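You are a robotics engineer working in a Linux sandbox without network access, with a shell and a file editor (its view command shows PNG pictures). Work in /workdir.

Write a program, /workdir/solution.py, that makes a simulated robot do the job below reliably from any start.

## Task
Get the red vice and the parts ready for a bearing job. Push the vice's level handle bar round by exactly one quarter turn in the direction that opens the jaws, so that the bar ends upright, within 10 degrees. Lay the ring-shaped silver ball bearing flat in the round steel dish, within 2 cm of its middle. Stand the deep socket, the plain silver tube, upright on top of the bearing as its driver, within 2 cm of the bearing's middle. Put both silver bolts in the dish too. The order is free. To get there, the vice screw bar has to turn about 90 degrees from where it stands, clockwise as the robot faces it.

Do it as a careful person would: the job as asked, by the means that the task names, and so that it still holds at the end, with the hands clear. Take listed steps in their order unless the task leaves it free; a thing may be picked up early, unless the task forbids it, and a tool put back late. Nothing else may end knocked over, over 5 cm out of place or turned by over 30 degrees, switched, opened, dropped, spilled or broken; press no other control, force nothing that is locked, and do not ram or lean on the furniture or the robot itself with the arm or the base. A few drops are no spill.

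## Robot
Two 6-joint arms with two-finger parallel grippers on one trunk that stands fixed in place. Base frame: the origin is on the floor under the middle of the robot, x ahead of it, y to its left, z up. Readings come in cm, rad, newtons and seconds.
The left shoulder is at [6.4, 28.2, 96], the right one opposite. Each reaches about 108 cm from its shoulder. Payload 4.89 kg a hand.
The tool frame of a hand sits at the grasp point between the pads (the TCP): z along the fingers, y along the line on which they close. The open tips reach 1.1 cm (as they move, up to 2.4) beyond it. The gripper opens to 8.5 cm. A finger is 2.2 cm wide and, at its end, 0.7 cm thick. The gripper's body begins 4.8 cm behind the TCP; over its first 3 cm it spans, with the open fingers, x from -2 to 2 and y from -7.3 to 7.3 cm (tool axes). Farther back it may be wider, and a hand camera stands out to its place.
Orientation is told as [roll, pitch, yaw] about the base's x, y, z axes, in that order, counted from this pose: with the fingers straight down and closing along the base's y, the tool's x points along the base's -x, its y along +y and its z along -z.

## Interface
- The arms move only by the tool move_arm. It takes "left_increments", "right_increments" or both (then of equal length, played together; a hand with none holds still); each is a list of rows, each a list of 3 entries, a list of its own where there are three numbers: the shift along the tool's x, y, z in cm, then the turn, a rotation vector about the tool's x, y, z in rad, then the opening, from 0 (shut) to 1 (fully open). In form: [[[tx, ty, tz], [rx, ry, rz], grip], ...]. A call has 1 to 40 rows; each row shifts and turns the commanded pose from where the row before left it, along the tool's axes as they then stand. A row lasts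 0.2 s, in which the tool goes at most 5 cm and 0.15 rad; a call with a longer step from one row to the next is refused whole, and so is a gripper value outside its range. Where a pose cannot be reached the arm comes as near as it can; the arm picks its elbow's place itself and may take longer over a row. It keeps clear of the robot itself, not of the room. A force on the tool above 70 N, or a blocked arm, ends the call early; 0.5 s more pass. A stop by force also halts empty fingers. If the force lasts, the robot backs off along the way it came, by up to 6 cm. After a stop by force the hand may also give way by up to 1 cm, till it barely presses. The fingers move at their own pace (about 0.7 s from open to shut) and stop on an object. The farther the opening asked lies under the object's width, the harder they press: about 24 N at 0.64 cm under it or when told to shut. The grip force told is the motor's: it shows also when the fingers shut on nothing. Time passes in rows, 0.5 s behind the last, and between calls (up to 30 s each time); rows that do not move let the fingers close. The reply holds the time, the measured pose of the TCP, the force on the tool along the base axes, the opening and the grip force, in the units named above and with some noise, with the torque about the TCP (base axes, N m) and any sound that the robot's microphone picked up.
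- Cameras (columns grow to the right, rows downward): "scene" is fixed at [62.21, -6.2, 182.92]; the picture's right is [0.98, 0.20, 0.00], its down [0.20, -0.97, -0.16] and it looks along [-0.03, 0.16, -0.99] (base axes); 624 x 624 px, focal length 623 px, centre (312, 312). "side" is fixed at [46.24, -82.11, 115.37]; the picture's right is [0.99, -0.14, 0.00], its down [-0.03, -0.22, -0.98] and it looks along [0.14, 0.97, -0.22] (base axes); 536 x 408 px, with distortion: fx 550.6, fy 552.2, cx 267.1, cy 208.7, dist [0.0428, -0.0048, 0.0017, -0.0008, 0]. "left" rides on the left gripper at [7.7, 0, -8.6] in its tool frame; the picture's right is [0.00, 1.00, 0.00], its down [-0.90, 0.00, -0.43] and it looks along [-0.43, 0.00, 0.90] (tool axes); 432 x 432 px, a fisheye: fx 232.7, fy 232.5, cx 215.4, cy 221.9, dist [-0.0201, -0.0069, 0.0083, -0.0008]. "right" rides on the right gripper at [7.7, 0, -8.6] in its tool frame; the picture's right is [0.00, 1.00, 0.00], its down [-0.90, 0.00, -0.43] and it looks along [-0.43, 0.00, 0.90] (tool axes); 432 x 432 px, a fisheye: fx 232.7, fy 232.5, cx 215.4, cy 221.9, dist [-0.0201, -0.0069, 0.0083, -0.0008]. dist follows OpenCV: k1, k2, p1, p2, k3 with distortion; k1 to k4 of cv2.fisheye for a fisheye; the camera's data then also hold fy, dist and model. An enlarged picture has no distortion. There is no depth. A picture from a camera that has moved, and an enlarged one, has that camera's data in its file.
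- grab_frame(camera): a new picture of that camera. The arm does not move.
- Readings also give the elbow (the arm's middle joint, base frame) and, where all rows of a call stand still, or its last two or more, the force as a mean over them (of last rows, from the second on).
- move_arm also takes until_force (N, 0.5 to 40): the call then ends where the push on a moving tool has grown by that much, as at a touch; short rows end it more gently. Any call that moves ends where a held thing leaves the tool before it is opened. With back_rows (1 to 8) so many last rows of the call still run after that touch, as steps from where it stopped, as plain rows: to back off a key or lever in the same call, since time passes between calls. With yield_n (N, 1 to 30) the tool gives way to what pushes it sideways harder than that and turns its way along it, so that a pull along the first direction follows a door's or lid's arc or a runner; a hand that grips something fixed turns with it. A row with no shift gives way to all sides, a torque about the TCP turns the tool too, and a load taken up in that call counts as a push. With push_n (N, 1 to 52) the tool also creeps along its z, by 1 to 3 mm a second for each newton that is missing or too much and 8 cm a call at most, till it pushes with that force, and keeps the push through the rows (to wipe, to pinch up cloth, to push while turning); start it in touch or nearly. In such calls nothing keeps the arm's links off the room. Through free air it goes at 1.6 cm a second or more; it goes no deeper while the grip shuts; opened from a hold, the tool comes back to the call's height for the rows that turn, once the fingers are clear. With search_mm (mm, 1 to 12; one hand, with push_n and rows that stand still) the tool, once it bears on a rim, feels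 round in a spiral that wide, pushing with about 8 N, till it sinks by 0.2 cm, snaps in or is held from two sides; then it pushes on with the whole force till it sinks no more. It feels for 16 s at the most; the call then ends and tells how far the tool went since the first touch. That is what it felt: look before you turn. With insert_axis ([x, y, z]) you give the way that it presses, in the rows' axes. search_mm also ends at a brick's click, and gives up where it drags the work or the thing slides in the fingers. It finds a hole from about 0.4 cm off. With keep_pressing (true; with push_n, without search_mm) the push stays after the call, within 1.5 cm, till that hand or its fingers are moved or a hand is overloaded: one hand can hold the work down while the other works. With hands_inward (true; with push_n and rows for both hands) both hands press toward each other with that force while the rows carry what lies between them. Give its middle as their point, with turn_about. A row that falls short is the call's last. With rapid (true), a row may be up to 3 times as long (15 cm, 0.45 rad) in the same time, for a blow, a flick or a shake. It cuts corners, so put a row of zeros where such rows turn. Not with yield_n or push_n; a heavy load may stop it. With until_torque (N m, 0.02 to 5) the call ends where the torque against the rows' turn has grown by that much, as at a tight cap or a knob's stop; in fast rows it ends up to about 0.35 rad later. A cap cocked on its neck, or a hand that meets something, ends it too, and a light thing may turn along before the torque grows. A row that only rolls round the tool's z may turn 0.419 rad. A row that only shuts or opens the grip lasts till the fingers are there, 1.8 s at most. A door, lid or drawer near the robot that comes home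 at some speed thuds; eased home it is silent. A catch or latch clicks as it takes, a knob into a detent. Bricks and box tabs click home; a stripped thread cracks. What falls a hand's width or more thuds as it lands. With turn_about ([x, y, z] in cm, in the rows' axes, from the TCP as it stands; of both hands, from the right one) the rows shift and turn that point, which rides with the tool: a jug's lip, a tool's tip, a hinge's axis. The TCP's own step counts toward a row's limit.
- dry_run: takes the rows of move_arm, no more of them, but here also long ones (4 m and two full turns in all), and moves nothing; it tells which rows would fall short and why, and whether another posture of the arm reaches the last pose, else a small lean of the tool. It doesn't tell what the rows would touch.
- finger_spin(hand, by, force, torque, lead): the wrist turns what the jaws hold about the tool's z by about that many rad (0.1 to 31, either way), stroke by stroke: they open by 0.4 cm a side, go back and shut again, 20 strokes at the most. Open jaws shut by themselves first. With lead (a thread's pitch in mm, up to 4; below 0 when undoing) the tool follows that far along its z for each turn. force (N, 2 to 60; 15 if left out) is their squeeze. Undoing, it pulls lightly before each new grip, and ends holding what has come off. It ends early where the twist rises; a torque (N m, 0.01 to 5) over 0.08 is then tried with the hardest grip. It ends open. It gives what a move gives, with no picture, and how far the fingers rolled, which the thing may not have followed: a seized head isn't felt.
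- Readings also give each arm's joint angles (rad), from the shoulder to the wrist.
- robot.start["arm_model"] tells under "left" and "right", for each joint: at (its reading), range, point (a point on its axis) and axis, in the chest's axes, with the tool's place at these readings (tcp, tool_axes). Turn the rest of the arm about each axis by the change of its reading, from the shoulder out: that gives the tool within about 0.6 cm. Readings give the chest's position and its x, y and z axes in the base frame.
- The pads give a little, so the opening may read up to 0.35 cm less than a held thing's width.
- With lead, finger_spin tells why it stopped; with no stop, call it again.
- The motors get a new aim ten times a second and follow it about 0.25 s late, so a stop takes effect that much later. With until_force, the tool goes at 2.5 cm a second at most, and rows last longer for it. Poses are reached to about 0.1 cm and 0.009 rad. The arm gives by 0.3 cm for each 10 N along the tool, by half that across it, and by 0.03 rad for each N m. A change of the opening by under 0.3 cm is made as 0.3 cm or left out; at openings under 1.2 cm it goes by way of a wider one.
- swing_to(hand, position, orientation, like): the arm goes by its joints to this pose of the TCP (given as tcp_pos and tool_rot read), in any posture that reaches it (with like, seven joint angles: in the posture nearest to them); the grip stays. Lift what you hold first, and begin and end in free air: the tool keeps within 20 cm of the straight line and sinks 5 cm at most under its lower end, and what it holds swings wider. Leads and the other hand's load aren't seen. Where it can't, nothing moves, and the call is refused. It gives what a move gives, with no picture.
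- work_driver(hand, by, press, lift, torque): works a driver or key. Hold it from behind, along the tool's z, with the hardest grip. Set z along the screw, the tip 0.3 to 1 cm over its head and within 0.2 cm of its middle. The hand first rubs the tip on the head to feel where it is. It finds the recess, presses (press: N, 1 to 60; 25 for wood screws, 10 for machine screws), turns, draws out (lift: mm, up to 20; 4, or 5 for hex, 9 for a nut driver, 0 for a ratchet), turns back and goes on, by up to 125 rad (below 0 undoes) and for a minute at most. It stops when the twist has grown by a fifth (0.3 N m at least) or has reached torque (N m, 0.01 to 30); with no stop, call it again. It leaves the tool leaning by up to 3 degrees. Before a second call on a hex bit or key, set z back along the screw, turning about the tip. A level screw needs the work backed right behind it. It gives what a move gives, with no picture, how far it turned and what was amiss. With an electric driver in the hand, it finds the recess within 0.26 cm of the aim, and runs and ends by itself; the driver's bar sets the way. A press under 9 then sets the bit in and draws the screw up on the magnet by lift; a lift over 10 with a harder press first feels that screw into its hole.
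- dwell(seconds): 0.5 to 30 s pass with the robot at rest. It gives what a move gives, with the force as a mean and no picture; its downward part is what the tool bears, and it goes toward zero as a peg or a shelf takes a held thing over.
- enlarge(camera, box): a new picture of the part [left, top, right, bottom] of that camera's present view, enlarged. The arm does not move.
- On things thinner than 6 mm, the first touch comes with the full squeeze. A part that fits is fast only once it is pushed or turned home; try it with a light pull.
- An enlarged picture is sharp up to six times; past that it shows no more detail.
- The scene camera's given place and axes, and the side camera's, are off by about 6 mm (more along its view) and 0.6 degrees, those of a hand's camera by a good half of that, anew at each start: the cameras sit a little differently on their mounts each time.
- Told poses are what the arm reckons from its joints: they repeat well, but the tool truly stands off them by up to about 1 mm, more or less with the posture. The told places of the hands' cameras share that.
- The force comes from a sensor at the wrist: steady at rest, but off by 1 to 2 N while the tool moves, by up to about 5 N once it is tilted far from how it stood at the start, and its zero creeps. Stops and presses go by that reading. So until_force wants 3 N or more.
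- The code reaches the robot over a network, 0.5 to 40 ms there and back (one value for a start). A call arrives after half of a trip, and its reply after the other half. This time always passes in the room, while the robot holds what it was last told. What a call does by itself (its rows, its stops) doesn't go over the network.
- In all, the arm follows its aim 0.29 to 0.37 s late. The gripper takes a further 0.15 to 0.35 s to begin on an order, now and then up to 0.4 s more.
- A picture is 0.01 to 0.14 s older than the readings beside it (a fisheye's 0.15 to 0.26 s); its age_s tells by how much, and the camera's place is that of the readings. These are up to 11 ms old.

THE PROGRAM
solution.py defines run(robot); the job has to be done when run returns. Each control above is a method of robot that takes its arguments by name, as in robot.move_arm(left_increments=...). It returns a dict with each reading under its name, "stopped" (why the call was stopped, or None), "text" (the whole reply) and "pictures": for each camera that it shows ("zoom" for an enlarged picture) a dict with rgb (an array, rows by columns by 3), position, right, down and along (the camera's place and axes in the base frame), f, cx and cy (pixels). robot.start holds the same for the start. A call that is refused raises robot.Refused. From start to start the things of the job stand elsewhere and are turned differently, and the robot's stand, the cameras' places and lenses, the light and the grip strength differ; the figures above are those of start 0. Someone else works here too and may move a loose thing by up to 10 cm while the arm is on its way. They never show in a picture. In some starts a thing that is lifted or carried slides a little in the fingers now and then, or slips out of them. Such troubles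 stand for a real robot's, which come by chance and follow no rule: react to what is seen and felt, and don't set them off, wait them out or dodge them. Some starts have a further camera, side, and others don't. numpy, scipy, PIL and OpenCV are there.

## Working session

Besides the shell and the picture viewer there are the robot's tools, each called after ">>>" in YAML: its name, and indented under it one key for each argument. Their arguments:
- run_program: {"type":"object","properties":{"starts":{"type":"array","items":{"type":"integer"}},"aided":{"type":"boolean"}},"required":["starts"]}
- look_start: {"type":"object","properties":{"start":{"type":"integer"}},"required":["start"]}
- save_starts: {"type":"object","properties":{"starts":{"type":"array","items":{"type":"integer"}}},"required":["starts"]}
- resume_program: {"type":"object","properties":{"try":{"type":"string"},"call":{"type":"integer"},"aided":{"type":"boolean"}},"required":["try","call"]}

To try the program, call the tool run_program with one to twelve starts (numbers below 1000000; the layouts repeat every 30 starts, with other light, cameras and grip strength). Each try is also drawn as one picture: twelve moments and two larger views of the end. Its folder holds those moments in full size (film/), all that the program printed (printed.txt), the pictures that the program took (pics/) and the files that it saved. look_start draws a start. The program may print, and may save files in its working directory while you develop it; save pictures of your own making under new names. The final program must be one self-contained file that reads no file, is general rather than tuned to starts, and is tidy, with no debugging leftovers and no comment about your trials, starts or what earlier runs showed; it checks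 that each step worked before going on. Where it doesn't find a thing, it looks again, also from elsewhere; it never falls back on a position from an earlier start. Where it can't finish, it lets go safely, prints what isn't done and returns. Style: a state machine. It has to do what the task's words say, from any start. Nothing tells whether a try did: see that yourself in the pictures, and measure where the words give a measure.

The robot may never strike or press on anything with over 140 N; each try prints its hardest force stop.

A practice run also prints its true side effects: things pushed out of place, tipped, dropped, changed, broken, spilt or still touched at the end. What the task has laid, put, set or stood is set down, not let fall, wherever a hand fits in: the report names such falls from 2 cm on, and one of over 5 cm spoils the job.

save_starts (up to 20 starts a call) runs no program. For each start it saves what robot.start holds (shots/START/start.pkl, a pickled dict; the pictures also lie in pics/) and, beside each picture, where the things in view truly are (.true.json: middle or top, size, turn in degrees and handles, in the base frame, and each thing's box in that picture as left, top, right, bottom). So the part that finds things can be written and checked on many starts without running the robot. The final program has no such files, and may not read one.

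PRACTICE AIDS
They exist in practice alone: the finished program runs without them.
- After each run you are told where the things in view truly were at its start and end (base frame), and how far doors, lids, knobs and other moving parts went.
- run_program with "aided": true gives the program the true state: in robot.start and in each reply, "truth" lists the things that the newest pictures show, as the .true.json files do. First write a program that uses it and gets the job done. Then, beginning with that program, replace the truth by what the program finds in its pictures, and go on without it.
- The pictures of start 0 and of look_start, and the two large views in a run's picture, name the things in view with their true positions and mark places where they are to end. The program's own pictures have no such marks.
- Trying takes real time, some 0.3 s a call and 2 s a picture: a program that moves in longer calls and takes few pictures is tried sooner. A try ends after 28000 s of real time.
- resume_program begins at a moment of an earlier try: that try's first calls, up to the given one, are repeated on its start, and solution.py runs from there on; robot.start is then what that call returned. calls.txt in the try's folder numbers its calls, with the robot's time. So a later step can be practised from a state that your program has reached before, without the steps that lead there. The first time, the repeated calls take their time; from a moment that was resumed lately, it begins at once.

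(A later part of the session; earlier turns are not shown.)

```bash
cd /workdir; ls; ls dev src; wc -l src/*.py; cat dev/build.sh
```

```text
dev
pics
runs
shots
solution.py
src
start0
dev:
a.png
acc.py
aided_job.py
b.png
base.py
brief.py
build.sh
c.png
cal.py
clut.py
core.py
dishpics.py
ed.py
env.py
inj_collect.py
inj_drop.py
lib.py
m0.png
m12.png
m16.png
m4.png
m8.png
marks.py
meas.py
mkbolts.py
mkfix.py
mont.py
p1.py
p2.py
scores.py
seq.py
show.py
solution_022.py
src_022
strip.py
summ.py
t1.py
t10.py
t11.py
t12.py
t2.py
t20.py
t21.py
t22.py
t23.py
t24.py
t3.py
t30.py
t31.py
t32.py
t33.py
t34.py
t35.py
t4.py
t40.py
t5.py
t50.py
t51.py
t52.py
t53.py
t54.py
t55.py
t56.py
t57.py
t6.py
t7.py
t8.py
t9.py
trace.py
view_tmp.py

src:
00_head.py
10_camera.py
30_world.py
40_plan.py
50_eyes.py
60_job.py
  110 src/00_head.py
  123 src/10_camera.py
  384 src/30_world.py
  331 src/40_plan.py
  341 src/50_eyes.py
  452 src/60_job.py
 1741 total
#!/bin/bash
# dev/build.sh [inject file]
cd /workdir
if [ -n "$1" ]; then python - "$1" <<'P'
import sys,glob
s=''.join(open(f).read() for f in sorted(glob.glob('src/*.py')))+open('dev/trace.py').read().replace('#INJECT',open(sys.argv[1]).read())
open('solution.py','w').write(s)
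P
else cat src/*.py dev/trace.py > solution.py; fi
python -c "import ast;ast.parse(open('solution.py').read())" && echo built
```

```bash
cd /workdir; cat src/00_head.py src/10_camera.py src/30_world.py
```

```text
"""Get the vice and the parts ready for a bearing job.

A state machine (class Job) finds the vice, calibrates the cameras on the bench's grain behind it,
pushes the vice's bar round and then moves one part at a time, looking at the whole bench again
after each, until the pictures show the job done.

Units are cm, rad and N. A pose is [x, y, z, roll, pitch, yaw] of a TCP in the base frame.
"""
from collections import Counter
from dataclasses import dataclass, field, replace
from enum import Enum, auto
from functools import lru_cache
from itertools import product

import cv2
import numpy as np
from scipy import ndimage
from scipy.optimize import least_squares
from scipy.spatial import KDTree
from scipy.spatial.transform import Rotation

# Sizes of the things of the job.
BEARING_RADIUS, BEARING_HEIGHT = 2.0, 1.2
SOCKET_RADIUS, SOCKET_LENGTH = 1.25, 6.0
BOLT_LENGTH, SHANK_RADIUS, HEAD_RADIUS, HEAD_LENGTH, BOLT_AXIS_HEIGHT = 5.8, 0.5, 0.98, 0.7, 0.85
DISH_RADIUS, DISH_HEIGHT, DISH_FOOT_RADIUS, DISH_FLOOR_RADIUS, DISH_FLOOR_HEIGHT = 7.6, 4.2, 6.9, 6.3, 1.4
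BAR_HALF_LENGTH, BAR_RADIUS, BAR_HEIGHT, HUB_RADIUS = 7.6, 0.45, 4.6, 1.3
# The vice as blocks from the middle of its bar: (from, to) along the screw, half width, top above the bench.
VICE_BLOCKS = [(6.5, 19.3, 7.6, 1.6), (15.0, 17.6, 7.3, 2.4), (10.0, 19.8, 4.1, 7.4), (4.4, 10.0, 7.4, 11.7),
               (1.7, 12.5, 4.1, 11.7), (-1.4, 1.7, 1.4, 13.0)]
# Bands across the vice: (from, to) along the screw, height above the bench, and whether they are red.
VICE_PAINT = [(-4.0, 0.0, 1.6, False), (4.6, 5.8, 11.7, True), (6.6, 7.8, 11.7, False), (8.6, 9.8, 11.7, True),
              (14.0, 18.0, 1.6, True)]
CLUTTER_HEIGHTS = (9.5, 14.5)  # least and most that is assumed of other small things
GRINDER_HEIGHT, TALLEST = 22.5, 43.0  # of the green grinder, and of any other bulky thing, such as the scale
USUAL_BENCH = 80.0  # height that is assumed until it has been measured
WANTED = {"bolt": 2, "bearing": 1, "socket": 1}

FULL_OPENING = 8.5
WIDEST_ANGLE = 1.05  # off its axis that a camera is used
UP = np.array([0.0, 0.0, 1.0])


# ---------------------------------------------------------------------------------------------
# Geometry

def axes_of(poses):
    """The tool's x, y and z axes (columns) at one pose or many."""
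    angles = np.asarray(poses, float)[..., 3:]
    return Rotation.from_euler("xyz", angles).as_matrix() @ np.diag([-1.0, 1.0, -1.0])


def level(heading):
    """The level unit vector(s) with this heading."""
    return np.stack([np.cos(heading), np.sin(heading), np.zeros_like(heading, float)], -1)


def heading_of(vector):
    return np.arctan2(vector[..., 1], vector[..., 0])


def wrapped(angle):
    return (angle + np.pi) % (2 * np.pi) - np.pi


def apart(a, b):
    """Distance in the plane of the bench."""
    return np.linalg.norm(np.asarray(a)[..., :2] - np.asarray(b)[..., :2], axis=-1)


def moved(pose, shift):
    return np.asarray(pose, float) + np.r_[shift, 0, 0, 0]


def combinations(*choices):
    """Every combination of the choices, as one array for each."""
    return np.array(list(product(*choices)), float).T


def unit(vector):
    return vector / (np.linalg.norm(vector) + 1e-9)


def ring(centre, axis, radius, towards=None, spread=np.pi):
    """A circle as rows [point, tangent], or its arc that spreads so far to either side of a direction."""
    first = np.linalg.svd(axis[None])[2][1] if towards is None else unit(towards - (towards @ axis) * axis)
    second = np.cross(axis, first)
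    turn = np.linspace(-spread, spread, 4 + int(20 * spread * radius))[:, None]
    return np.c_[centre + radius * (np.cos(turn) * first + np.sin(turn) * second),
                 np.cos(turn) * second - np.sin(turn) * first]


def line(start, end):
    """A straight line as rows [point, tangent]."""
    points = np.linspace(start, end, 2 + int(10 * np.linalg.norm(end - start)))
    return np.c_[points, np.tile(unit(end - start), (len(points), 1))]


def flanks(start, end, radius, eye):
    """The two straight edges of a cylinder's outline."""
    side = radius * unit(np.cross(end - start, eye - start))
    return np.r_[line(start + side, end + side), line(start - side, end - side)]


def rims(start, end, radius, eye):
    """What the eye sees of the circles at a cylinder's ends."""
    axis = unit(end - start)
    spreads = [np.pi if facing > 0 else np.pi / 2 for facing in ((start - eye) @ axis, (eye - end) @ axis)]
    return np.concatenate([ring(centre, axis, radius, eye - centre, spread)
                           for centre, spread in zip((start, end), spreads)])


# ---------------------------------------------------------------------------------------------
# Cameras

class View:
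    """A picture and its camera. The fix (shift, rotation vector) corrects the camera's told place."""

    def __init__(self, picture, fix=np.zeros(6), blind=None):
        self.picture, self.rgb = picture, picture["rgb"]
        self.usable = np.pad(np.ones(np.subtract(self.rgb.shape[:2], 4), bool), 2)
        if blind is not None:
            self.usable &= ~blind
        told = np.array([picture["right"], picture["down"], picture["along"]], float)
        self.position = picture["position"] + fix[:3] @ told
        self.axes = Rotation.from_rotvec(fix[3:]).as_matrix().T @ told

    def pixels(self, points):
        """Column and row of each point; far outside the picture if it is not in front of the camera."""
        picture = self.picture
        x, y, z = np.moveaxis((points - self.position) @ self.axes.T, -1, 0)
        off_axis = np.arctan2(np.hypot(x, y), z)
        if picture.get("model") == "fisheye":
            scale = off_axis * np.polyval([*picture["dist"][::-1], 1], off_axis ** 2) / (np.hypot(x, y) + 1e-9)
        else:
            scale = 1 / np.maximum(z, 1e-3)
        pixels = np.stack([picture["f"] * scale * x + picture["cx"],
                           picture.get("fy", picture["f"]) * scale * y + picture["cy"]], -1) - 0.5
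        return np.where(off_axis[..., None] < WIDEST_ANGLE, pixels, -1e4)

    def shows(self, points, mask=True):
        """Which points are in the picture, and within the mask if there is one."""
        pixels = np.clip(np.round(self.pixels(points)).astype(int), 0, np.array(self.usable.shape[::-1]) - 1)
        return (self.usable & mask)[pixels[..., 1], pixels[..., 0]]

    def sharpness(self, point):
        """Pixels to a cm at this point."""
        return self.picture["f"] / np.linalg.norm(point - self.position)

    def on_plane(self, points, origin, normal=UP):
        """Where the rays through the points meet a plane."""
        rays = points - self.position
        return self.position + rays * (((origin - self.position) @ normal) / (rays @ normal))[..., None]

    def colours(self, points, scale):
        """The picture at a grid of points, smoothed to suit that many points to a cm."""
        blur = 0.4 * self.sharpness(points.mean((0, 1))) / scale
        image = self.rgb.astype(np.float32)
        if blur > 0.5:
            image = cv2.GaussianBlur(image, (0, 0), blur)
        return cv2.remap(image, self.pixels(points).astype(np.float32), None, cv2.INTER_LINEAR,
                         borderMode=cv2.BORDER_REPLICATE)


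def grid_round(centre, half, scale, plane=np.eye(3)):
    """A grid of points round the centre; its columns go along the plane's first axis, its rows along the second."""
    columns, rows = np.round(np.broadcast_to(half, 2) * scale)
    steps = np.stack(np.meshgrid(np.arange(-columns, columns + 1), np.arange(-rows, rows + 1)), -1)
    return centre + steps @ plane[:2] / scale


def grain_features(view, centre, half, plane):
    """Marks in the bench's grain: their places, their rays in the camera's axes and their descriptors."""
    scale = 8
    grid = grid_round(centre, half, scale, plane)
    grey = np.log(view.colours(grid, 2 * scale).sum(2) + 10)
    grain = cv2.GaussianBlur(grey, (0, 0), 1) - cv2.GaussianBlur(grey, (0, 0), 12)
    grain = np.clip(128 + 500 * grain, 0, 255).astype(np.uint8)
    sift = cv2.SIFT_create(contrastThreshold=0.02)
    found = sift.detect(grain, cv2.erode(view.shows(grid).astype(np.uint8), np.ones((9, 9))))
    marks, descriptors = sift.compute(grain, [cv2.KeyPoint(*mark.pt, mark.size, 0, mark.response, mark.octave)
                                              for mark in {mark.pt: mark for mark in found}.values()])
    places = grid[0, 0] + (np.reshape([mark.pt for mark in marks], (-1, 2)) - 0.25) @ plane[:2] / scale
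    return places, (places - view.position) @ view.axes.T, descriptors


class Calibration:
    """The cameras' fixes and the bench's height that make pictures from many places agree on its grain."""
    CAMERAS = ("left", "right", "scene")
    SPREAD = np.repeat([0.3, 0.005, 0.3, 0.005, 0.6, 0.01], 3)  # of the fixes

    def __init__(self, shots, centre, half, plane):
        self.shots, self.pairs = shots, []
        self.values = np.r_[np.zeros(18), centre[2]]
        features = [grain_features(View(picture), centre, half, plane) for _, picture in shots]
        for i, j in zip(*np.triu_indices(len(shots), 1)):
            (places, rays, marks), (other_places, other_rays, other_marks) = features[i], features[j]
            if shots[i][0] == shots[j][0] == "scene" or min(len(places), len(other_places)) < 5:
                continue
            matches = [(a.queryIdx, a.trainIdx) for a, b in cv2.BFMatcher().knnMatch(marks, other_marks, 2)
                       if a.distance < 0.7 * b.distance and apart(places[a.queryIdx], other_places[a.trainIdx]) < 6]
            if matches:
                first, second = np.transpose(matches)
                self.pairs.append((i, j, rays[first], other_rays[second]))

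    @property
    def height(self):
        return self.values[18]

    def fix(self, camera):
        return self.values[6 * self.CAMERAS.index(camera):][:6]

    def places(self, values):
        """Where each mark lies according to the first and to the second picture that shows it."""
        views = [View(picture, values[6 * self.CAMERAS.index(camera):][:6]) for camera, picture in self.shots]
        return np.concatenate([[views[k].on_plane(views[k].position + rays @ views[k].axes, values[18] * UP)[:, :2]
                                for k, rays in ((i, first), (j, second))] for i, j, first, second in self.pairs], 1)

    def solve(self, height=None):
        """Fit the fixes, and the height unless it is given. Returns the marks on which the pictures agree."""
        def residuals(values, weights):
            gaps = np.subtract(*self.places(values)) * weights[:, None]
            height_error = 0 if height is None else values[18] - height
            return np.r_[gaps.ravel() / 0.2, values[:18] / self.SPREAD, 500 * height_error]

        for tolerance in (2, 1, 0.5, 0.25, 0.12, 0.08, 0.08):
            weights = 1 / (1 + (apart(*self.places(self.values)) / tolerance) ** 2)
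            fit = least_squares(residuals, self.values, args=[weights], x_scale=np.r_[self.SPREAD, 1], max_nfev=2)
            self.values = fit.x
        first, second = self.places(self.values)
        marks = first[apart(first, second) < 0.15]
        marks = marks[KDTree(marks).query_ball_point(marks, 3, return_length=True) > 5]
        return np.c_[marks, np.full(len(marks), self.height)]


# ---------------------------------------------------------------------------------------------
# What stands on the bench

def corner_distance(*excess):
    """Signed distance to a solid, from how far a point is outside it along each of its axes."""
    outside = np.sqrt(sum(np.maximum(e, 0) ** 2 for e in excess))
    return outside + np.minimum(np.maximum.reduce(excess), 0)


@dataclass(eq=False)
class Part:
    """A loose part. Its axis points up if it stands, to the head if it is a bolt, and to the lower end if it leans."""
    kind: str
    centre: np.ndarray
    axis: np.ndarray
    score: float = 1.0
    covered: bool = False  # a bearing with the socket on it
    mouth_seen: bool = False  # a fallen socket whose axis is known to point to its open end

    @classmethod
    def resting(cls, kind, place, axis=UP):
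        part = cls(kind, place, axis)
        return replace(part, centre=place + part.rest_height * UP)

    @property
    def lying(self):
        return abs(self.axis[2]) < 0.7

    @property
    def fallen(self):
        return self.kind == "socket" and self.lying

    @property
    def leaning(self):
        return self.lying and bool(abs(self.axis[2]) > 0.3)

    @property
    def looks(self):
        return "fallen" if self.fallen else self.kind

    @property
    def width(self):
        return 2 * {"bearing": BEARING_RADIUS, "socket": SOCKET_RADIUS, "bolt": SHANK_RADIUS}[self.kind]

    @property
    def length(self):
        return {"bearing": BEARING_HEIGHT, "socket": SOCKET_LENGTH, "bolt": BOLT_LENGTH}[self.kind]

    @property
    def rest_height(self):
        """Height of its middle above what it rests on."""
        if self.kind == "bolt":
            return BOLT_AXIS_HEIGHT
        return (self.length * abs(self.axis[2]) + self.width * np.hypot(*self.axis[:2])) / 2

    def same_as(self, other):
        return self.looks == other.looks and apart(self.centre, other.centre) < 1.2

    def turned(self, angle):
        return replace(self, axis=Rotation.from_euler("z", angle).apply(self.axis))

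    def cylinders(self):
        """Its shape: (middle along the axis, half length, radius) of each cylinder."""
        head = (BOLT_LENGTH - HEAD_LENGTH) / 2, HEAD_LENGTH / 2, HEAD_RADIUS
        return [(0, self.length / 2, self.width / 2)] + [head] * (self.kind == "bolt")

    def distance(self, points):
        offset = points - self.centre
        along = offset @ self.axis
        across = np.sqrt(np.maximum((offset ** 2).sum(-1) - along ** 2, 0))
        return np.minimum.reduce([corner_distance(abs(along - middle) - half, across - radius)
                                  for middle, half, radius in self.cylinders()])

    def surface(self):
        """Points spread over its surface."""
        first, second = np.linalg.svd(self.axis[None])[2][1:]
        points = []
        for middle, half, radius in self.cylinders():
            along, turn = combinations(np.linspace(middle - half, middle + half, 2 + int(half)),
                                       np.linspace(0, 2 * np.pi, 4 + int(6 * radius), endpoint=False))
            points.append(np.outer(along, self.axis)
                          + radius * (np.outer(np.cos(turn), first) + np.outer(np.sin(turn), second)))
        return self.centre + np.concatenate(points)

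    def features(self, eye):
        """What it shows to the eye: groups of sharp edges, and groups of broad bright streaks."""
        axis, half = self.axis, self.length / 2
        start, end = self.centre - half * axis, self.centre + half * axis
        if self.kind == "bearing":
            pairs = [(BEARING_RADIUS, 1.65)] + [(1.25, 0.85)] * (not self.covered)
            return [np.concatenate([ring(end, axis, radius) for radius in pair]) for pair in pairs], []
        if self.kind == "bolt":
            neck = end - HEAD_LENGTH * axis
            crest = ring(start, axis, SHANK_RADIUS, eye - self.centre, 0.8)
            thread = np.concatenate([crest + np.r_[shift, 0, 0, 0] for shift in np.linspace(0, neck - start, 30)])
            head = np.r_[rims(neck, end, 0.9, eye), flanks(neck, end, 0.9, eye)]
            return [thread, head], np.array_split(line(start, neck), 2)
        if self.lying:
            ends = [ring(centre, axis, SOCKET_RADIUS, eye - centre, 1.3) for centre in (start, end)]
            return ends + np.array_split(flanks(start, end, SOCKET_RADIUS, eye), 2), []
        return [ring(end, axis, SOCKET_RADIUS), ring(end, axis, SOCKET_RADIUS - 0.3)], []


@dataclass(eq=False)
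class Dish:
    centre: np.ndarray  # of its foot
    score: float = 1.0
    rim_only: bool = False

    def features(self, _eye):
        rim = ring(self.centre + DISH_HEIGHT * UP, UP, DISH_RADIUS - 0.05)
        floor = ring(self.centre + (DISH_FLOOR_HEIGHT - 0.15) * UP, UP, DISH_FLOOR_RADIUS + 0.15)
        return np.array_split(rim, 3) if self.rim_only else [rim, floor], []


@dataclass(eq=False)
class Vice:
    centre: np.ndarray  # of the bar
    heading: float  # of the screw, away from the robot
    angle: float = 0.0  # of the bar, clockwise from level
    score: float = 1.0

    @property
    def axes(self):
        """The directions along the screw, to the left of it and up."""
        return np.array([level(self.heading), level(self.heading + np.pi / 2), UP])

    def local(self, points):
        """Coordinates along the screw and to the left of it, and the height above the bench."""
        return np.moveaxis((points - self.centre) @ self.axes.T + BAR_HEIGHT * UP, -1, 0)

    def point(self, along, left, height=0.0):
        return self.centre + np.array([along, left, height - BAR_HEIGHT]) @ self.axes

    def distance(self, points):
        along, left, height = self.local(points)
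        return np.minimum.reduce([
            corner_distance(abs(along - (near + far) / 2) - (far - near) / 2, abs(left) - half, height - top)
            for near, far, half, top in VICE_BLOCKS])

    def bar_point(self, angle, left, up=0.0):
        """A point that turns with the bar: left and up from the hub while the bar is level."""
        across = left * np.cos(angle) - up * np.sin(angle)
        height = left * np.sin(angle) + up * np.cos(angle)
        return self.centre + np.stack([across, height], -1) @ self.axes[1:]

    def features(self, eye):
        screw = HUB_RADIUS * level(self.heading)
        hub = self.centre - screw, self.centre + screw, HUB_RADIUS, eye
        rods = [flanks(*self.bar_point(self.angle, side * np.array([1.8, BAR_HALF_LENGTH - 0.8])), BAR_RADIUS, eye)
                for side in (-1, 1)]
        ends = self.bar_point(self.angle, BAR_HALF_LENGTH * np.array([-1, 1]))
        knobs = [ring(end, unit(eye - end), 0.6) for end in ends]
        return rods + [np.concatenate([flanks(*hub), rims(*hub), *knobs])], []


@dataclass(eq=False)
class Clutter:
    """Distances to everything else that stands tall on the bench, on a 1 cm grid."""
    corner: np.ndarray
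    axes: np.ndarray
    distances: np.ndarray

    def distance(self, points):
        cells = (points - self.corner) @ self.axes.T
        within = ndimage.map_coordinates(self.distances, np.moveaxis(cells, -1, 0), order=1, mode="nearest")
        outside = np.maximum(-cells, cells - self.distances.shape + 1)
        return corner_distance(within, *np.moveaxis(outside, -1, 0))


@dataclass(eq=False)
class World:
    """What is known of the bench and the things on it."""
    bench: float = USUAL_BENCH  # height of its top
    outline: np.ndarray = field(default_factory=lambda: np.zeros((0, 2)))  # polygon within which it is known to be
    vice: Vice = None
    clutter: Clutter = None
    dish: np.ndarray = None  # the middle of its foot
    parts: list = field(default_factory=list)

    def of_kind(self, kind):
        return [part for part in self.parts if part.kind == kind]

    def first(self, kind):
        return next(iter(self.of_kind(kind)), None)

    def missing(self):
        return [kind for kind, count in WANTED.items() if len(self.of_kind(kind)) < count]

    def in_dish(self, point):
        return self.dish is not None and apart(point, self.dish) < DISH_FLOOR_RADIUS

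    def ground(self, point):
        """The place on the bench, or on the dish's floor, under a point."""
        return np.r_[point[:2], self.bench + DISH_FLOOR_HEIGHT * self.in_dish(point)]

    def extend_outline(self, points):
        self.outline = cv2.convexHull(np.float32(np.r_[self.outline, points[:, :2]]))[:, 0]

    def inside_edge(self, point):
        return cv2.pointPolygonTest(self.outline, (float(point[0]), float(point[1])), True)

    def dish_distance(self, points):
        radius, height = apart(points, self.dish), points[..., 2] - self.bench
        slope = np.arctan2(DISH_RADIUS - 0.2 - DISH_FLOOR_RADIUS, DISH_HEIGHT - DISH_FLOOR_HEIGHT)
        inner = (DISH_FLOOR_RADIUS - radius) * np.cos(slope) + (height - DISH_FLOOR_HEIGHT) * np.sin(slope)
        outer = radius - np.interp(height, [DISH_FLOOR_HEIGHT / 2, DISH_HEIGHT - 1], [DISH_FOOT_RADIUS, DISH_RADIUS])
        return np.maximum(inner, corner_distance(outer, height - DISH_HEIGHT))

    def distance(self, points):
        """Distance to the nearest thing on the bench. Each counts as solid down to the bench."""
        gaps = np.full(points.shape[:-1], 50.0)
        for thing in [self.vice, self.clutter] + self.parts:
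            if thing is not None:
                gaps = np.minimum(gaps, thing.distance(points))
        return gaps if self.dish is None else np.minimum(gaps, self.dish_distance(points))


# ---------------------------------------------------------------------------------------------
# The gripper and the arms

def tip_reach(opening):
    """How far the fingertips stand beyond the TCP."""
    return np.sqrt(5.75 ** 2 - (opening / 2 - 0.55) ** 2) - 3.3


def tip_drop(axes, opening):
    """How far the lowest corner of the fingertips hangs under the point midway between them."""
    return 1.1 * abs(axes[..., 2, 0]) + (opening / 2 + 0.7) * abs(axes[..., 2, 1])


@lru_cache
def gripper_shape(opening):
    """Balls [x, y, z, radius] in the tool frame that cover the gripper; on the fingers they are points."""
    half, tip = opening / 2, tip_reach(opening)
    knuckle, elbow = (half + 3.2, tip - 4.1, 1.4), (6.7, -6.0 - 0.3 * opening, 1.4)
    outlines = [  # corners (y, z, half width in x), spacing, points across, radius
        ([(half, tip, 1.1), (half + 0.7, tip, 1.1), (half + 1.25, tip - 0.75, 1.1), knuckle], 0.5, 5, 0.0),
        ([(half, tip - 0.9, 1.1), (half, tip - 3.5, 1.1)], 1.0, 2, 0.0),
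        ([(half + 0.6, tip - 4.0, 1.5), (1.3, -7.4, 1.5)], 1.2, 2, 0.6),
        ([knuckle, elbow], 1.0, 3, 0.2)]
    balls = []
    for corners, spacing, across, radius in outlines:
        for a, b in zip(corners, corners[1:]):
            for y, z, x in np.linspace(a, b, 2 + int(np.linalg.norm(np.subtract(a, b)) / spacing)):
                balls += [(share * x, side * y, z, radius) for share in np.linspace(-1, 1, across) for side in (-1, 1)]
    balls += [(x, y, -5.4, 0.8) for x in (-1.2, 1.2) for y in (-1.5, 0, 1.5)]  # palm
    balls += [(3.2 * np.cos(a), 3.2 * np.sin(a), -9.9, 1.0) for a in np.arange(12) * np.pi / 6]  # body
    balls += [(0, 0, z, 4.5) for z in (-13, -16, -19)]
    balls += [(-4.5, y, z, 1.2) for y in (-1.7, 0, 1.7) for z in (-8.3, -10.5)]  # connector box
    balls += [(8.2, 0, -9.6, 2.4), (5.3, 0, -11.4, 1.3)]  # camera
    return np.unique(np.round(balls, 3), axis=0)


def path(stations, step):
    """Poses through the stations, a row apart."""
    poses = [stations[0]]
    for station in stations[1:]:
        change = station - poses[-1]
        count = max(1.0, np.linalg.norm(change[:3]) / step, abs(change[3:]).sum() / 0.13)
        poses += list(np.linspace(poses[-1], station, int(np.ceil(count)) + 1)[1:])
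    return np.array(poses)


class Link:
    """The robot and its latest readings."""

    def __init__(self, robot):
        self.robot, self.reading = robot, robot.start

    def move(self, **arguments):
        self.reading = self.robot.move_arm(**arguments)
        return self.reading["stopped"]


class Arm:
    UPPER, FORE, OFFSET, WRIST, HAND = 42.5, 39.2, 13.3, 10.0, 24.2  # link lengths
    LINK_RADIUS, FORE_BULK = 5.0, 1.6  # of the balls that cover the links, and what the forearm needs more underneath
    STRETCH = 81.4  # farthest from shoulder to wrist with the elbow still a little bent

    def __init__(self, link, name):
        self.link, self.name, self.side = link, name, 1 if name == "left" else -1
        start = link.robot.start
        self.base = np.add(start["chest position"], start["arm_model"][name]["point"][0])
        self.park, self.grip = self.overhead(), 1.0

    def overhead(self, swing=0.0, out=44.0):
        """A pose above everything on the bench: so far out from the arm's base, swung so far to its own side."""
        heading = self.side * swing
        return np.r_[(self.base + out * level(heading))[:2], USUAL_BENCH + TALLEST + 3, 0, 0, heading]

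    @property
    def width(self):
        return self.link.reading[self.name + "_width"]

    @property
    def pose(self):
        """The measured pose, its yaw counted through the turn of the last joint."""
        reading = self.link.reading
        pose = np.r_[reading[self.name + "_tcp_pos"], reading[self.name + "_tool_rot"]]
        joints = reading[self.name + "_joint angles"]
        yaw = self.side * (joints[6] - joints[0])
        pose[5] = yaw + wrapped(pose[5] - yaw)
        return pose

    @property
    def parked(self):
        return np.allclose(self.pose, self.park, atol=0.5)

    def unwound(self, poses):
        """The poses with each yaw counted within half a turn of the arm's own heading."""
        poses = np.array(poses, float)
        ahead = heading_of(poses[..., :3] - self.base) + 0.15 * self.side
        poses[..., 5] = ahead + wrapped(poses[..., 5] - ahead)
        return poses

    def posture(self, poses, spare=0.0):
        """For each pose: whether the arm reaches it with so much to spare, and balls that cover its links there."""
        axes = axes_of(poses)
        tool = axes[:, :, 2]
        outer = poses[:, :3] - self.HAND * tool
        heading = heading_of(outer - self.base) + self.side * np.arcsin(
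            np.minimum(self.OFFSET / apart(outer, self.base), 1))
        ahead, normal = level(heading), level(heading + np.pi / 2)
        link = np.cross(tool, normal)
        link /= np.linalg.norm(link, axis=1, keepdims=True)
        inner = outer - self.WRIST * link
        end = inner + self.side * self.OFFSET * normal
        out, up = ((end - self.base) * ahead).sum(1), end[:, 2] - self.base[2]
        stretch = np.hypot(out, up)
        rise = np.arctan2(up, out) + np.arccos(np.clip(
            (stretch ** 2 + self.UPPER ** 2 - self.FORE ** 2) / (2 * stretch * self.UPPER), -1, 1))
        elbow = self.base + self.UPPER * (np.cos(rise)[:, None] * ahead + np.sin(rise)[:, None] * UP)
        twist = np.arctan2((link * axes[:, :, 1]).sum(1), -(link * axes[:, :, 0]).sum(1))
        reached = ((stretch < self.STRETCH - spare) & (stretch > 25) & (self.side * outer[:, 1] > -24)
                   & (abs(twist) < 2.8) & (abs(poses[:, 5] - heading) < 2.9))
        balls = [outer, outer + 4 * tool, (outer + inner) / 2, inner, inner - 2.5 * link, (inner + end) / 2,
                 end + 2.5 * self.side * normal]
        balls += [end + share * (elbow - end) - self.FORE_BULK * UP for share in np.linspace(0, 1, 11)]
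        inward = -self.side * self.OFFSET * normal
        balls += [elbow + share * inward - self.FORE_BULK * UP for share in (0.5, 1, 1.3)]
        balls += [elbow + inward + share * (self.base - elbow) for share in (0.2, 0.4, 0.6)]
        return reached, np.stack(balls, 1)

    def clearance(self, world, poses, opening, load=None):
        """Least gap between the things on the bench and the arm, its gripper and the load (points in
        the tool frame) at each pose; minus infinity where the arm doesn't reach."""
        reached, links = self.posture(poses)
        result = np.full(len(poses), -np.inf)
        shape = gripper_shape(opening)
        if load is not None:
            shape = np.r_[shape, np.c_[load, np.zeros(len(load))]]
        radii = np.r_[shape[:, 3], np.full(links.shape[1], self.LINK_RADIUS)]
        for batch in np.array_split(np.flatnonzero(reached), 1 + reached.sum() // 200):
            if len(batch):
                hand = poses[batch, None, :3] + shape[:, :3] @ axes_of(poses[batch]).transpose(0, 2, 1)
                points = np.concatenate([hand, links[batch]], 1)
                gaps = world.distance(points)
                gaps = np.where(radii > 0, np.minimum(gaps, points[..., 2] - world.bench), gaps)
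                result[batch] = (gaps - radii).min(1)
        return result

    def move(self, *goals, step=4.0, touch=None):
        """Go through the goals and come to rest. With touch (N), stop where the tool meets that force.
        Returns why the move stopped early, or None."""
        poses = path([self.pose, *goals], step)
        axes = axes_of(poses)
        rows = [[(axes[i].T @ (poses[i + 1, :3] - poses[i, :3])).tolist(),
                 Rotation.from_matrix(axes[i].T @ axes[i + 1]).as_rotvec().tolist(), self.grip]
                for i in range(len(poses) - 1)]
        rows += [[[0, 0, 0], [0, 0, 0], self.grip]] * 2
        options = {"until_force": touch} if touch else {}
        for first in range(0, len(rows), 40):
            stopped = self.link.move(**{self.name + "_increments": rows[first:first + 40]}, **options)
            if stopped:
                return stopped
        short = abs(self.pose - poses[-1])
        return "fell short" if short[:3].max() > 0.7 or short[3:].max() > 0.08 else None

    def open_to(self, opening):
        self.grip = min(1.0, opening / FULL_OPENING)
        self.link.move(**{self.name + "_increments": [[[0, 0, 0], [0, 0, 0], self.grip]] * 4})
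```

```bash
cd /workdir; cat src/40_plan.py
```

```text
# ---------------------------------------------------------------------------------------------
# Planning grasps, set-downs and the ways between them

TIP_GAP = 0.2  # left under the fingertips where they take a low part
SOCKET_GRIP_HEIGHT = 2.2  # of the fingertips above the foot of a standing socket
RELEASE_PLAY = 0.8  # by how much the fingers open to let go
HOVER = 7.0  # the hand looks from this far above a grasp or a set-down
CARRY_HEIGHT = 3.6  # of a held part above where it is taken or set down
ALL_ROUND = np.arange(24) * np.pi / 12  # the headings that are tried


class Style(Enum):
    """How a part is taken."""
    ACROSS = auto()  # by its sides, to be set down as it stood
    STAND_UP = auto()  # a fallen socket by its sides, to be turned upright
    ENDWISE = auto()  # a lying part by its ends, where there is no room beside it


def crowding(clearance):
    """The cost of a small clearance."""
    return np.where(clearance > 0.05, 1 / np.clip(clearance, 0.05, 2.0) - 0.5, np.inf)


@dataclass(eq=False)
class Hold:
    """A part in the fingers."""
    part: Part  # in the tool frame
    roll: float  # of the tool when the part is to be set down
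    pitch: float

    @classmethod
    def taken(cls, part, pose, style):
        axes = axes_of(pose)
        held = replace(part, centre=(part.centre - pose[:3]) @ axes, axis=part.axis @ axes)
        return cls(held, pose[3], pose[4] + (style is Style.STAND_UP) * np.pi / 2)

    @property
    def width(self):
        """How far the part keeps the fingers apart."""
        return self.part.length if abs(self.part.axis[1]) > 0.7 else self.part.width

    @property
    def down(self):
        """The way down in the tool frame when the part is to be set down."""
        return -UP @ axes_of([0, 0, 0, self.roll, self.pitch, 0])

    @property
    def slack(self):
        """How far a socket can slide down without leaving the fingers. The flat parts would drop out at once."""
        tips = np.array([0, 0, tip_reach(self.width)])
        return ((tips - self.part.surface()) @ self.down).max() if self.part.kind == "socket" else 0.0

    def load(self):
        """Points in the tool frame that cover the part, also if it has slid."""
        return np.concatenate([self.part.surface() + slide * self.down for slide in {0.0, 0.85 * self.slack}])

    def lifted(self, pose):
        """The pose raised to the height at which the part is carried."""
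        return moved(pose, max(CARRY_HEIGHT, self.slack + 0.8) * UP)

    def part_at(self, pose):
        axes = axes_of(pose)
        return replace(self.part, centre=pose[:3] + axes @ self.part.centre, axis=axes @ self.part.axis)

    def poses(self, places, yaws, rolls=None):
        """The poses that rest the part on these places, or the fingertips if they would get there first."""
        poses = np.zeros((len(yaws), 6))
        poses[:, 3], poses[:, 4], poses[:, 5] = self.roll if rolls is None else rolls, self.pitch, yaws
        axes = axes_of(poses)
        poses[:, :3] = places + self.part_at(poses[0]).rest_height * UP - axes @ self.part.centre
        tips = poses[:, 2] + axes[:, 2, 2] * tip_reach(self.width) - tip_drop(axes, self.width + RELEASE_PLAY)
        poses[:, 2] += np.maximum(places[:, 2] - tips, 0)
        return poses

    def yaw_for(self, heading):
        """The yaw of the tool at which a lying part has this heading."""
        return heading - heading_of(self.part_at(np.array([0, 0, 0, self.roll, self.pitch, 0])).axis)


@dataclass(eq=False)
class Move:
    """One part taken by one arm to the dish, or to a free place on the bench."""
    arm: Arm
    part: Part
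    style: Style
    grasp: np.ndarray
    opening: float
    hold: Hold
    to_dish: bool
    place: np.ndarray
    cost: float
    replans: int = 0


@dataclass(eq=False)
class Planner:
    world: World
    arms: list
    failures: list = field(default_factory=list)  # poses at which a grasp or a set-down went wrong
    worked_out: dict = field(default_factory=dict)  # results that depend only on the dish's place and contents

    def without(self, *parts):
        """A planner for the bench as it would be without these parts."""
        return replace(self, world=replace(self.world, parts=[part for part in self.world.parts if part not in parts]))

    def handiest_first(self):
        """The arms, first the nearest of those that have room to work in the dish."""
        key = tuple(self.world.dish)
        if key not in self.worked_out:
            empty = self.without(*self.world.parts)
            self.worked_out[key] = sorted(self.arms, key=lambda arm: (
                np.isinf(empty.bearing_ways(arm)[0]).all(), apart(arm.base, self.world.dish)))
        return self.worked_out[key]

    def dish_arm(self):
        return self.handiest_first()[0]

    def costs(self, arm, poses, opening, load=None):
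        """The cost of working at each pose, coming straight down from above it."""
        cost = np.full(len(poses), np.inf)
        above = arm.posture(poses, 0.5)[0] & arm.posture(poses + [0, 0, HOVER, 0, 0, 0], 0.5)[0]
        if above.any():
            cost[above] = crowding(arm.clearance(self.world, poses[above], opening, load))
        for failure in self.failures:
            cost += 6 * ((apart(poses, failure) < 1.5) & (abs(wrapped(poses[:, 3:] - failure[3:])).max(1) < 0.2))
        return cost + 0.05 * wrapped(poses[:, 5] - heading_of(poses[:, :3] - arm.base)) ** 2

    def grasps(self, arm, part, style):
        """Ways to take a part, as (cost, pose, opening), the cheapest for each lean of the tool."""
        pitches, ends = np.radians(np.arange(-35, 31, 5)), heading_of(np.array([part.axis, -part.axis]))
        width, lowest = part.width, part.centre[2] - part.rest_height + TIP_GAP  # lowest: of the fingertips
        if style is Style.STAND_UP:  # from its open end, which then comes up
            yaws = ends[1:] if part.mouth_seen else ends
            roll, pitch, yaw, off = combinations([0], np.radians([-45, -40, -35, -30]), yaws, [0])
        elif style is Style.ENDWISE:
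            roll, pitch, yaw, off = combinations([0], pitches, ends + np.pi / 2, [0, -0.5, 0.5])
            width, lowest = part.length, part.centre[2] - 0.6 * (part.kind == "bolt")
        elif part.lying:
            roll, pitch, yaw, off = combinations(np.radians(np.arange(-12, 13, 4)), pitches, ends, [0, -0.7, -1.4])
            lowest = max(lowest, part.centre[2] - 0.7)
        else:
            roll, pitch, yaw, off = combinations([0], pitches, ALL_ROUND, [0])
        effort = 8 * pitch ** 2 * (style is not Style.STAND_UP) + 60 * roll ** 2 + abs(off)
        poses = np.c_[np.zeros((len(yaw), 3)), roll, pitch, yaw]
        axes = axes_of(poses)
        tool = axes[:, :, 2]
        points = part.centre + np.outer(off, np.cross(UP, part.axis) if style is Style.ENDWISE else part.axis)
        points -= 0.9 * level(heading_of(tool)) * (style is Style.STAND_UP)
        best = {}
        for play, risk in ((1.7, 0), (0.9, 1.5)):
            tips = lowest + tip_drop(axes, width + play)
            if part.kind == "socket" and not part.lying:
                tips = part.centre[2] - part.rest_height + SOCKET_GRIP_HEIGHT
                points[:, 2] = tips + 1.3
            poses[:, :3] = points + tool * ((tips - points[:, 2]) / tool[:, 2] - tip_reach(width))[:, None]
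            poses = arm.unwound(poses)
            costs = self.costs(arm, poses, width + play) + effort + risk
            for cost, pose in zip(costs, poses.copy()):
                lean = (pose[3], pose[4], part.lying and level(pose[5]) @ part.axis > 0)
                if cost < best.get(lean, [np.inf])[0]:
                    best[lean] = (cost, pose, width + play)
        return sorted(best.values(), key=lambda grasp: grasp[0])

    def bearing_ways(self, arm):
        """The cheapest ways to lay the bearing: their costs, and the points that it and the fingertips then take up."""
        bearing = Part.resting("bearing", self.world.ground(self.world.dish))
        pitch, yaw = combinations(np.radians(np.arange(-35, 36, 5)), ALL_ROUND)
        poses, opening = np.c_[np.zeros((len(yaw), 4)), pitch, yaw], bearing.width + RELEASE_PLAY
        poses[:, :3] = bearing.centre - axes_of(poses)[:, :, 2] * (tip_reach(bearing.width) - 0.2)
        among_bolts = self.without(*self.world.of_kind("bearing"), *self.world.of_kind("socket"))
        costs = among_bolts.costs(arm, arm.unwound(poses), opening) + 8 * pitch ** 2
        count = len(ALL_ROUND)
        best = np.argmin(costs.reshape(-1, count), 0) * count + np.arange(count)  # the best pitch for each yaw
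        tips = gripper_shape(opening)[gripper_shape(opening)[:, 2] > tip_reach(opening) - 2, :3]
        points = [np.r_[pose[:3] + tips @ axes_of(pose).T, bearing.surface()] for pose in poses[best]]
        return costs[best], np.array(points)

    def bolt_spots(self):
        """Places and headings for a bolt round the middle of the dish, and what laying the bearing would then cost."""
        world = self.world
        key = (*world.dish, tuple(part for part in world.parts if world.in_dish(part.centre)))
        if key not in self.worked_out:
            side, out, along, flip = combinations(ALL_ROUND, [2.8, 3.1, 3.5, 3.9, 4.3], [-0.8, 0, 0.8], [-1, 1])
            headings = side + flip * np.pi / 2
            places = world.ground(world.dish) + out[:, None] * level(side) + along[:, None] * level(headings)
            costs, points = self.bearing_ways(self.dish_arm())
            gaps = [Part.resting("bolt", place, level(heading)).distance(points).min(1)
                    for place, heading in zip(places, headings)]
            costs = np.minimum((costs + crowding(np.array(gaps) - 0.1)).min(1), 30)
            keep = costs < costs.min() + 15
            self.worked_out[key] = places[keep], headings[keep], costs[keep] - costs.min()
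        return self.worked_out[key]

    def bolt_places(self, hold):
        """Where the bolt leaves the bearing room; if need be with the tool rolled, or from a little above the floor."""
        places, headings, costs = self.bolt_spots()
        index, roll, lift = combinations(range(len(places)), np.radians(np.arange(-24, 25, 6)), [0, 0.6])
        index = index.astype(int)
        poses = hold.poses(places[index], hold.yaw_for(headings[index]), roll)
        poses[:, 2] += lift
        return poses, costs[index] + 6 * (roll - hold.roll) ** 2 + 8 * lift

    def bearing_places(self, hold):
        """In the middle of the dish, or a little off it if that gives the fingers room."""
        yaw, off, towards = combinations(ALL_ROUND, [0, 0.4, 0.8], ALL_ROUND[::3])
        keep = (off > 0) | (towards == 0)
        places = self.world.dish + DISH_FLOOR_HEIGHT * UP + level(towards[keep]) * off[keep, None]
        return hold.poses(places, yaw[keep]), 3 * off[keep]

    def socket_places(self, hold):
        top = self.world.first("bearing").centre + BEARING_HEIGHT / 2 * UP
        return hold.poses(np.tile(top, (len(ALL_ROUND), 1)), ALL_ROUND), 0

    def free_places(self, arms, count, near):
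        """Open places on the bench that these arms reach with ease, and their costs, the cheapest first."""
        world = self.world
        low, high = world.outline.min(0), world.outline.max(0)
        places = combinations(np.arange(low[0], high[0], 2), np.arange(low[1], high[1], 2), [world.bench]).T
        inside = np.array([world.inside_edge(place) for place in places])
        room = np.minimum.reduce([inside, world.distance(places + UP), world.clutter.distance(places + UP) - 4,
                                  apart(places, world.dish) - DISH_RADIUS])
        costs = 0.8 * np.maximum(9 - room, 0) + 0.03 * apart(places, near)
        for arm in arms:
            costs += 0.4 * np.maximum(apart(places, arm.base) - 86, 0) + np.maximum(-18 - arm.side * places[:, 1], 0)
        order = [i for i in np.argsort(costs) if room[i] > 4][:count]
        return places[order], costs[order]

    def bench_places(self, arm, hold, near):
        """Where the arm that works in the dish can take the part on: a bolt along that arm, a fallen socket across it
        or, if its open end is known, with that towards it."""
        places, costs = self.free_places({arm, self.dish_arm()}, 25, near)
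        if not len(places):
            return np.zeros((0, 6)), 0
        index, turn = combinations(range(len(places)), ALL_ROUND[::2])
        places, costs = places[index.astype(int)], costs[index.astype(int)]
        yaws = turn
        if hold.part_at(np.array([0, 0, 0, hold.roll, hold.pitch, 0])).lying:
            yaws = hold.yaw_for(heading_of(places - self.dish_arm().base) + turn)
            amiss = np.sin(turn) if hold.part.kind == "bolt" else np.cos(turn / 2 if hold.part.mouth_seen else turn)
            costs = costs + 2 * amiss ** 2
        return hold.poses(places, yaws), costs

    def set_down(self, arm, hold, to_dish, near, limit=np.inf):
        """The cheapest pose in which to set the held part down and its cost; None and the limit if none costs less."""
        planner = self
        if not to_dish:
            poses, effort = self.bench_places(arm, hold, near)
        elif hold.part.kind == "socket":
            poses, effort = self.socket_places(hold)
            planner = self.without(*self.world.of_kind("bearing"))
        else:
            poses, effort = self.bolt_places(hold) if hold.part.kind == "bolt" else self.bearing_places(hold)
        poses, best = arm.unwound(poses), None
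        effort = effort + 0.1 * abs(poses[:, 5] - near[5])
        for batch in np.array_split(np.argsort(effort), 1 + len(poses) // 300):
            if not len(batch) or effort[batch[0]] >= limit:
                break
            costs = planner.costs(arm, poses[batch], hold.width + RELEASE_PLAY, hold.part.surface()) + effort[batch]
            if costs.min() < limit:
                best, limit = poses[batch[np.argmin(costs)]], costs.min()
        return best, limit

    def best_move(self, arm, part, to_dish, style, limit):
        """The cheapest move of this kind, if it costs less than the limit."""
        best, others = None, self.without(part)
        for cost, grasp, opening in others.grasps(arm, part, style)[:30]:
            if cost + 0.5 >= limit:
                break
            hold = Hold.taken(part, grasp, style)
            place, more = others.set_down(arm, hold, to_dish, grasp, limit - cost)
            if place is not None and others.route(arm, hold.lifted(grasp), hold.lifted(place), hold.width, hold.load()):
                limit = cost + more
                best = Move(arm, part, style, grasp, opening, hold, to_dish, place, limit)
        return best

    def cost_after(self, move):
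        """The cost of going on from where a move leaves its part: into the dish, or upright if it has fallen."""
        part, least = move.hold.part_at(move.place), np.inf
        style = Style.STAND_UP if part.fallen else Style.ACROSS
        for arm in self.handiest_first():
            onward = self.without(move.part).best_move(arm, part, not part.fallen, style, least)
            least = onward.cost if onward else least
        return least

    def plan(self, part, to_dish):
        """The best next move for a part: onto the bench, or to the dish, be it by way of the bench."""
        if part.fallen:  # each way: straight into the dish or not, style, extra cost
            ways = [(False, Style.STAND_UP, 0)] * (not self.world.in_dish(part.centre))
            ways += [(False, Style.ACROSS, 10)]
        else:
            ways = [(True, Style.ACROSS, 0)] * to_dish + [(False, Style.ACROSS, 3)]
        ways += [(False, Style.ENDWISE, 13)] * (part.lying and not part.leaning)
        best, limit = None, np.inf
        for (direct, style, extra), arm in product(ways, self.handiest_first()):
            move = self.best_move(arm, part, direct, style, limit - extra)
            if move:
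                cost = move.cost + extra + (self.cost_after(move) if to_dish and not direct else 0)
                best, limit = (move, cost) if cost < limit else (best, limit)
        return best

    def route(self, arm, start, goal, opening, load=None):
        """Poses from the start to the goal, each raised no more than keeps it clear of things.
        A load stays over the bench. None if there is no safe way."""
        margin, step = (4.0, 3.5) if load is None else (1.3, 2.0)
        middle = (start + goal) / 2
        vias = [moved(middle, 12 * level(heading)) * [1, 1, 1, 0, 0, 1] for heading in np.arange(4) * np.pi / 2]
        best, least = None, np.inf
        for via in [middle] + [via for via in vias if load is None or self.world.inside_edge(via) > 5]:
            cost = 0.25 * apart(via, middle)
            if cost >= least:
                continue
            way = path([start, via, goal], step)
            heights, gaps = way[:, 2].copy(), arm.clearance(self.world, way, opening, load)
            low = np.flatnonzero(gaps < margin)
            for _ in range(45):
                higher = arm.clearance(self.world, way[low] + [0, 0, 0.7, 0, 0, 0], opening, load)
                low, higher = low[np.isfinite(higher)], higher[np.isfinite(higher)]
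                way[low, 2], gaps[low] = way[low, 2] + 0.7, higher
                low = low[higher < margin]
                if not len(low):
                    break
            eased = way.copy()
            eased[:, 2] = np.maximum(way[:, 2], ndimage.maximum_filter1d(way[:, 2] * (way[:, 2] > heights), 3))
            way = np.where(arm.posture(eased)[0][:, None], eased, way)
            worst = gaps[1:-1].min()
            cost += (way[:, 2] - heights).max() + 10 * max(margin - worst, 0)
            if worst > 0.3 and cost < least:
                best, least = [*way, goal], cost
        return best
```

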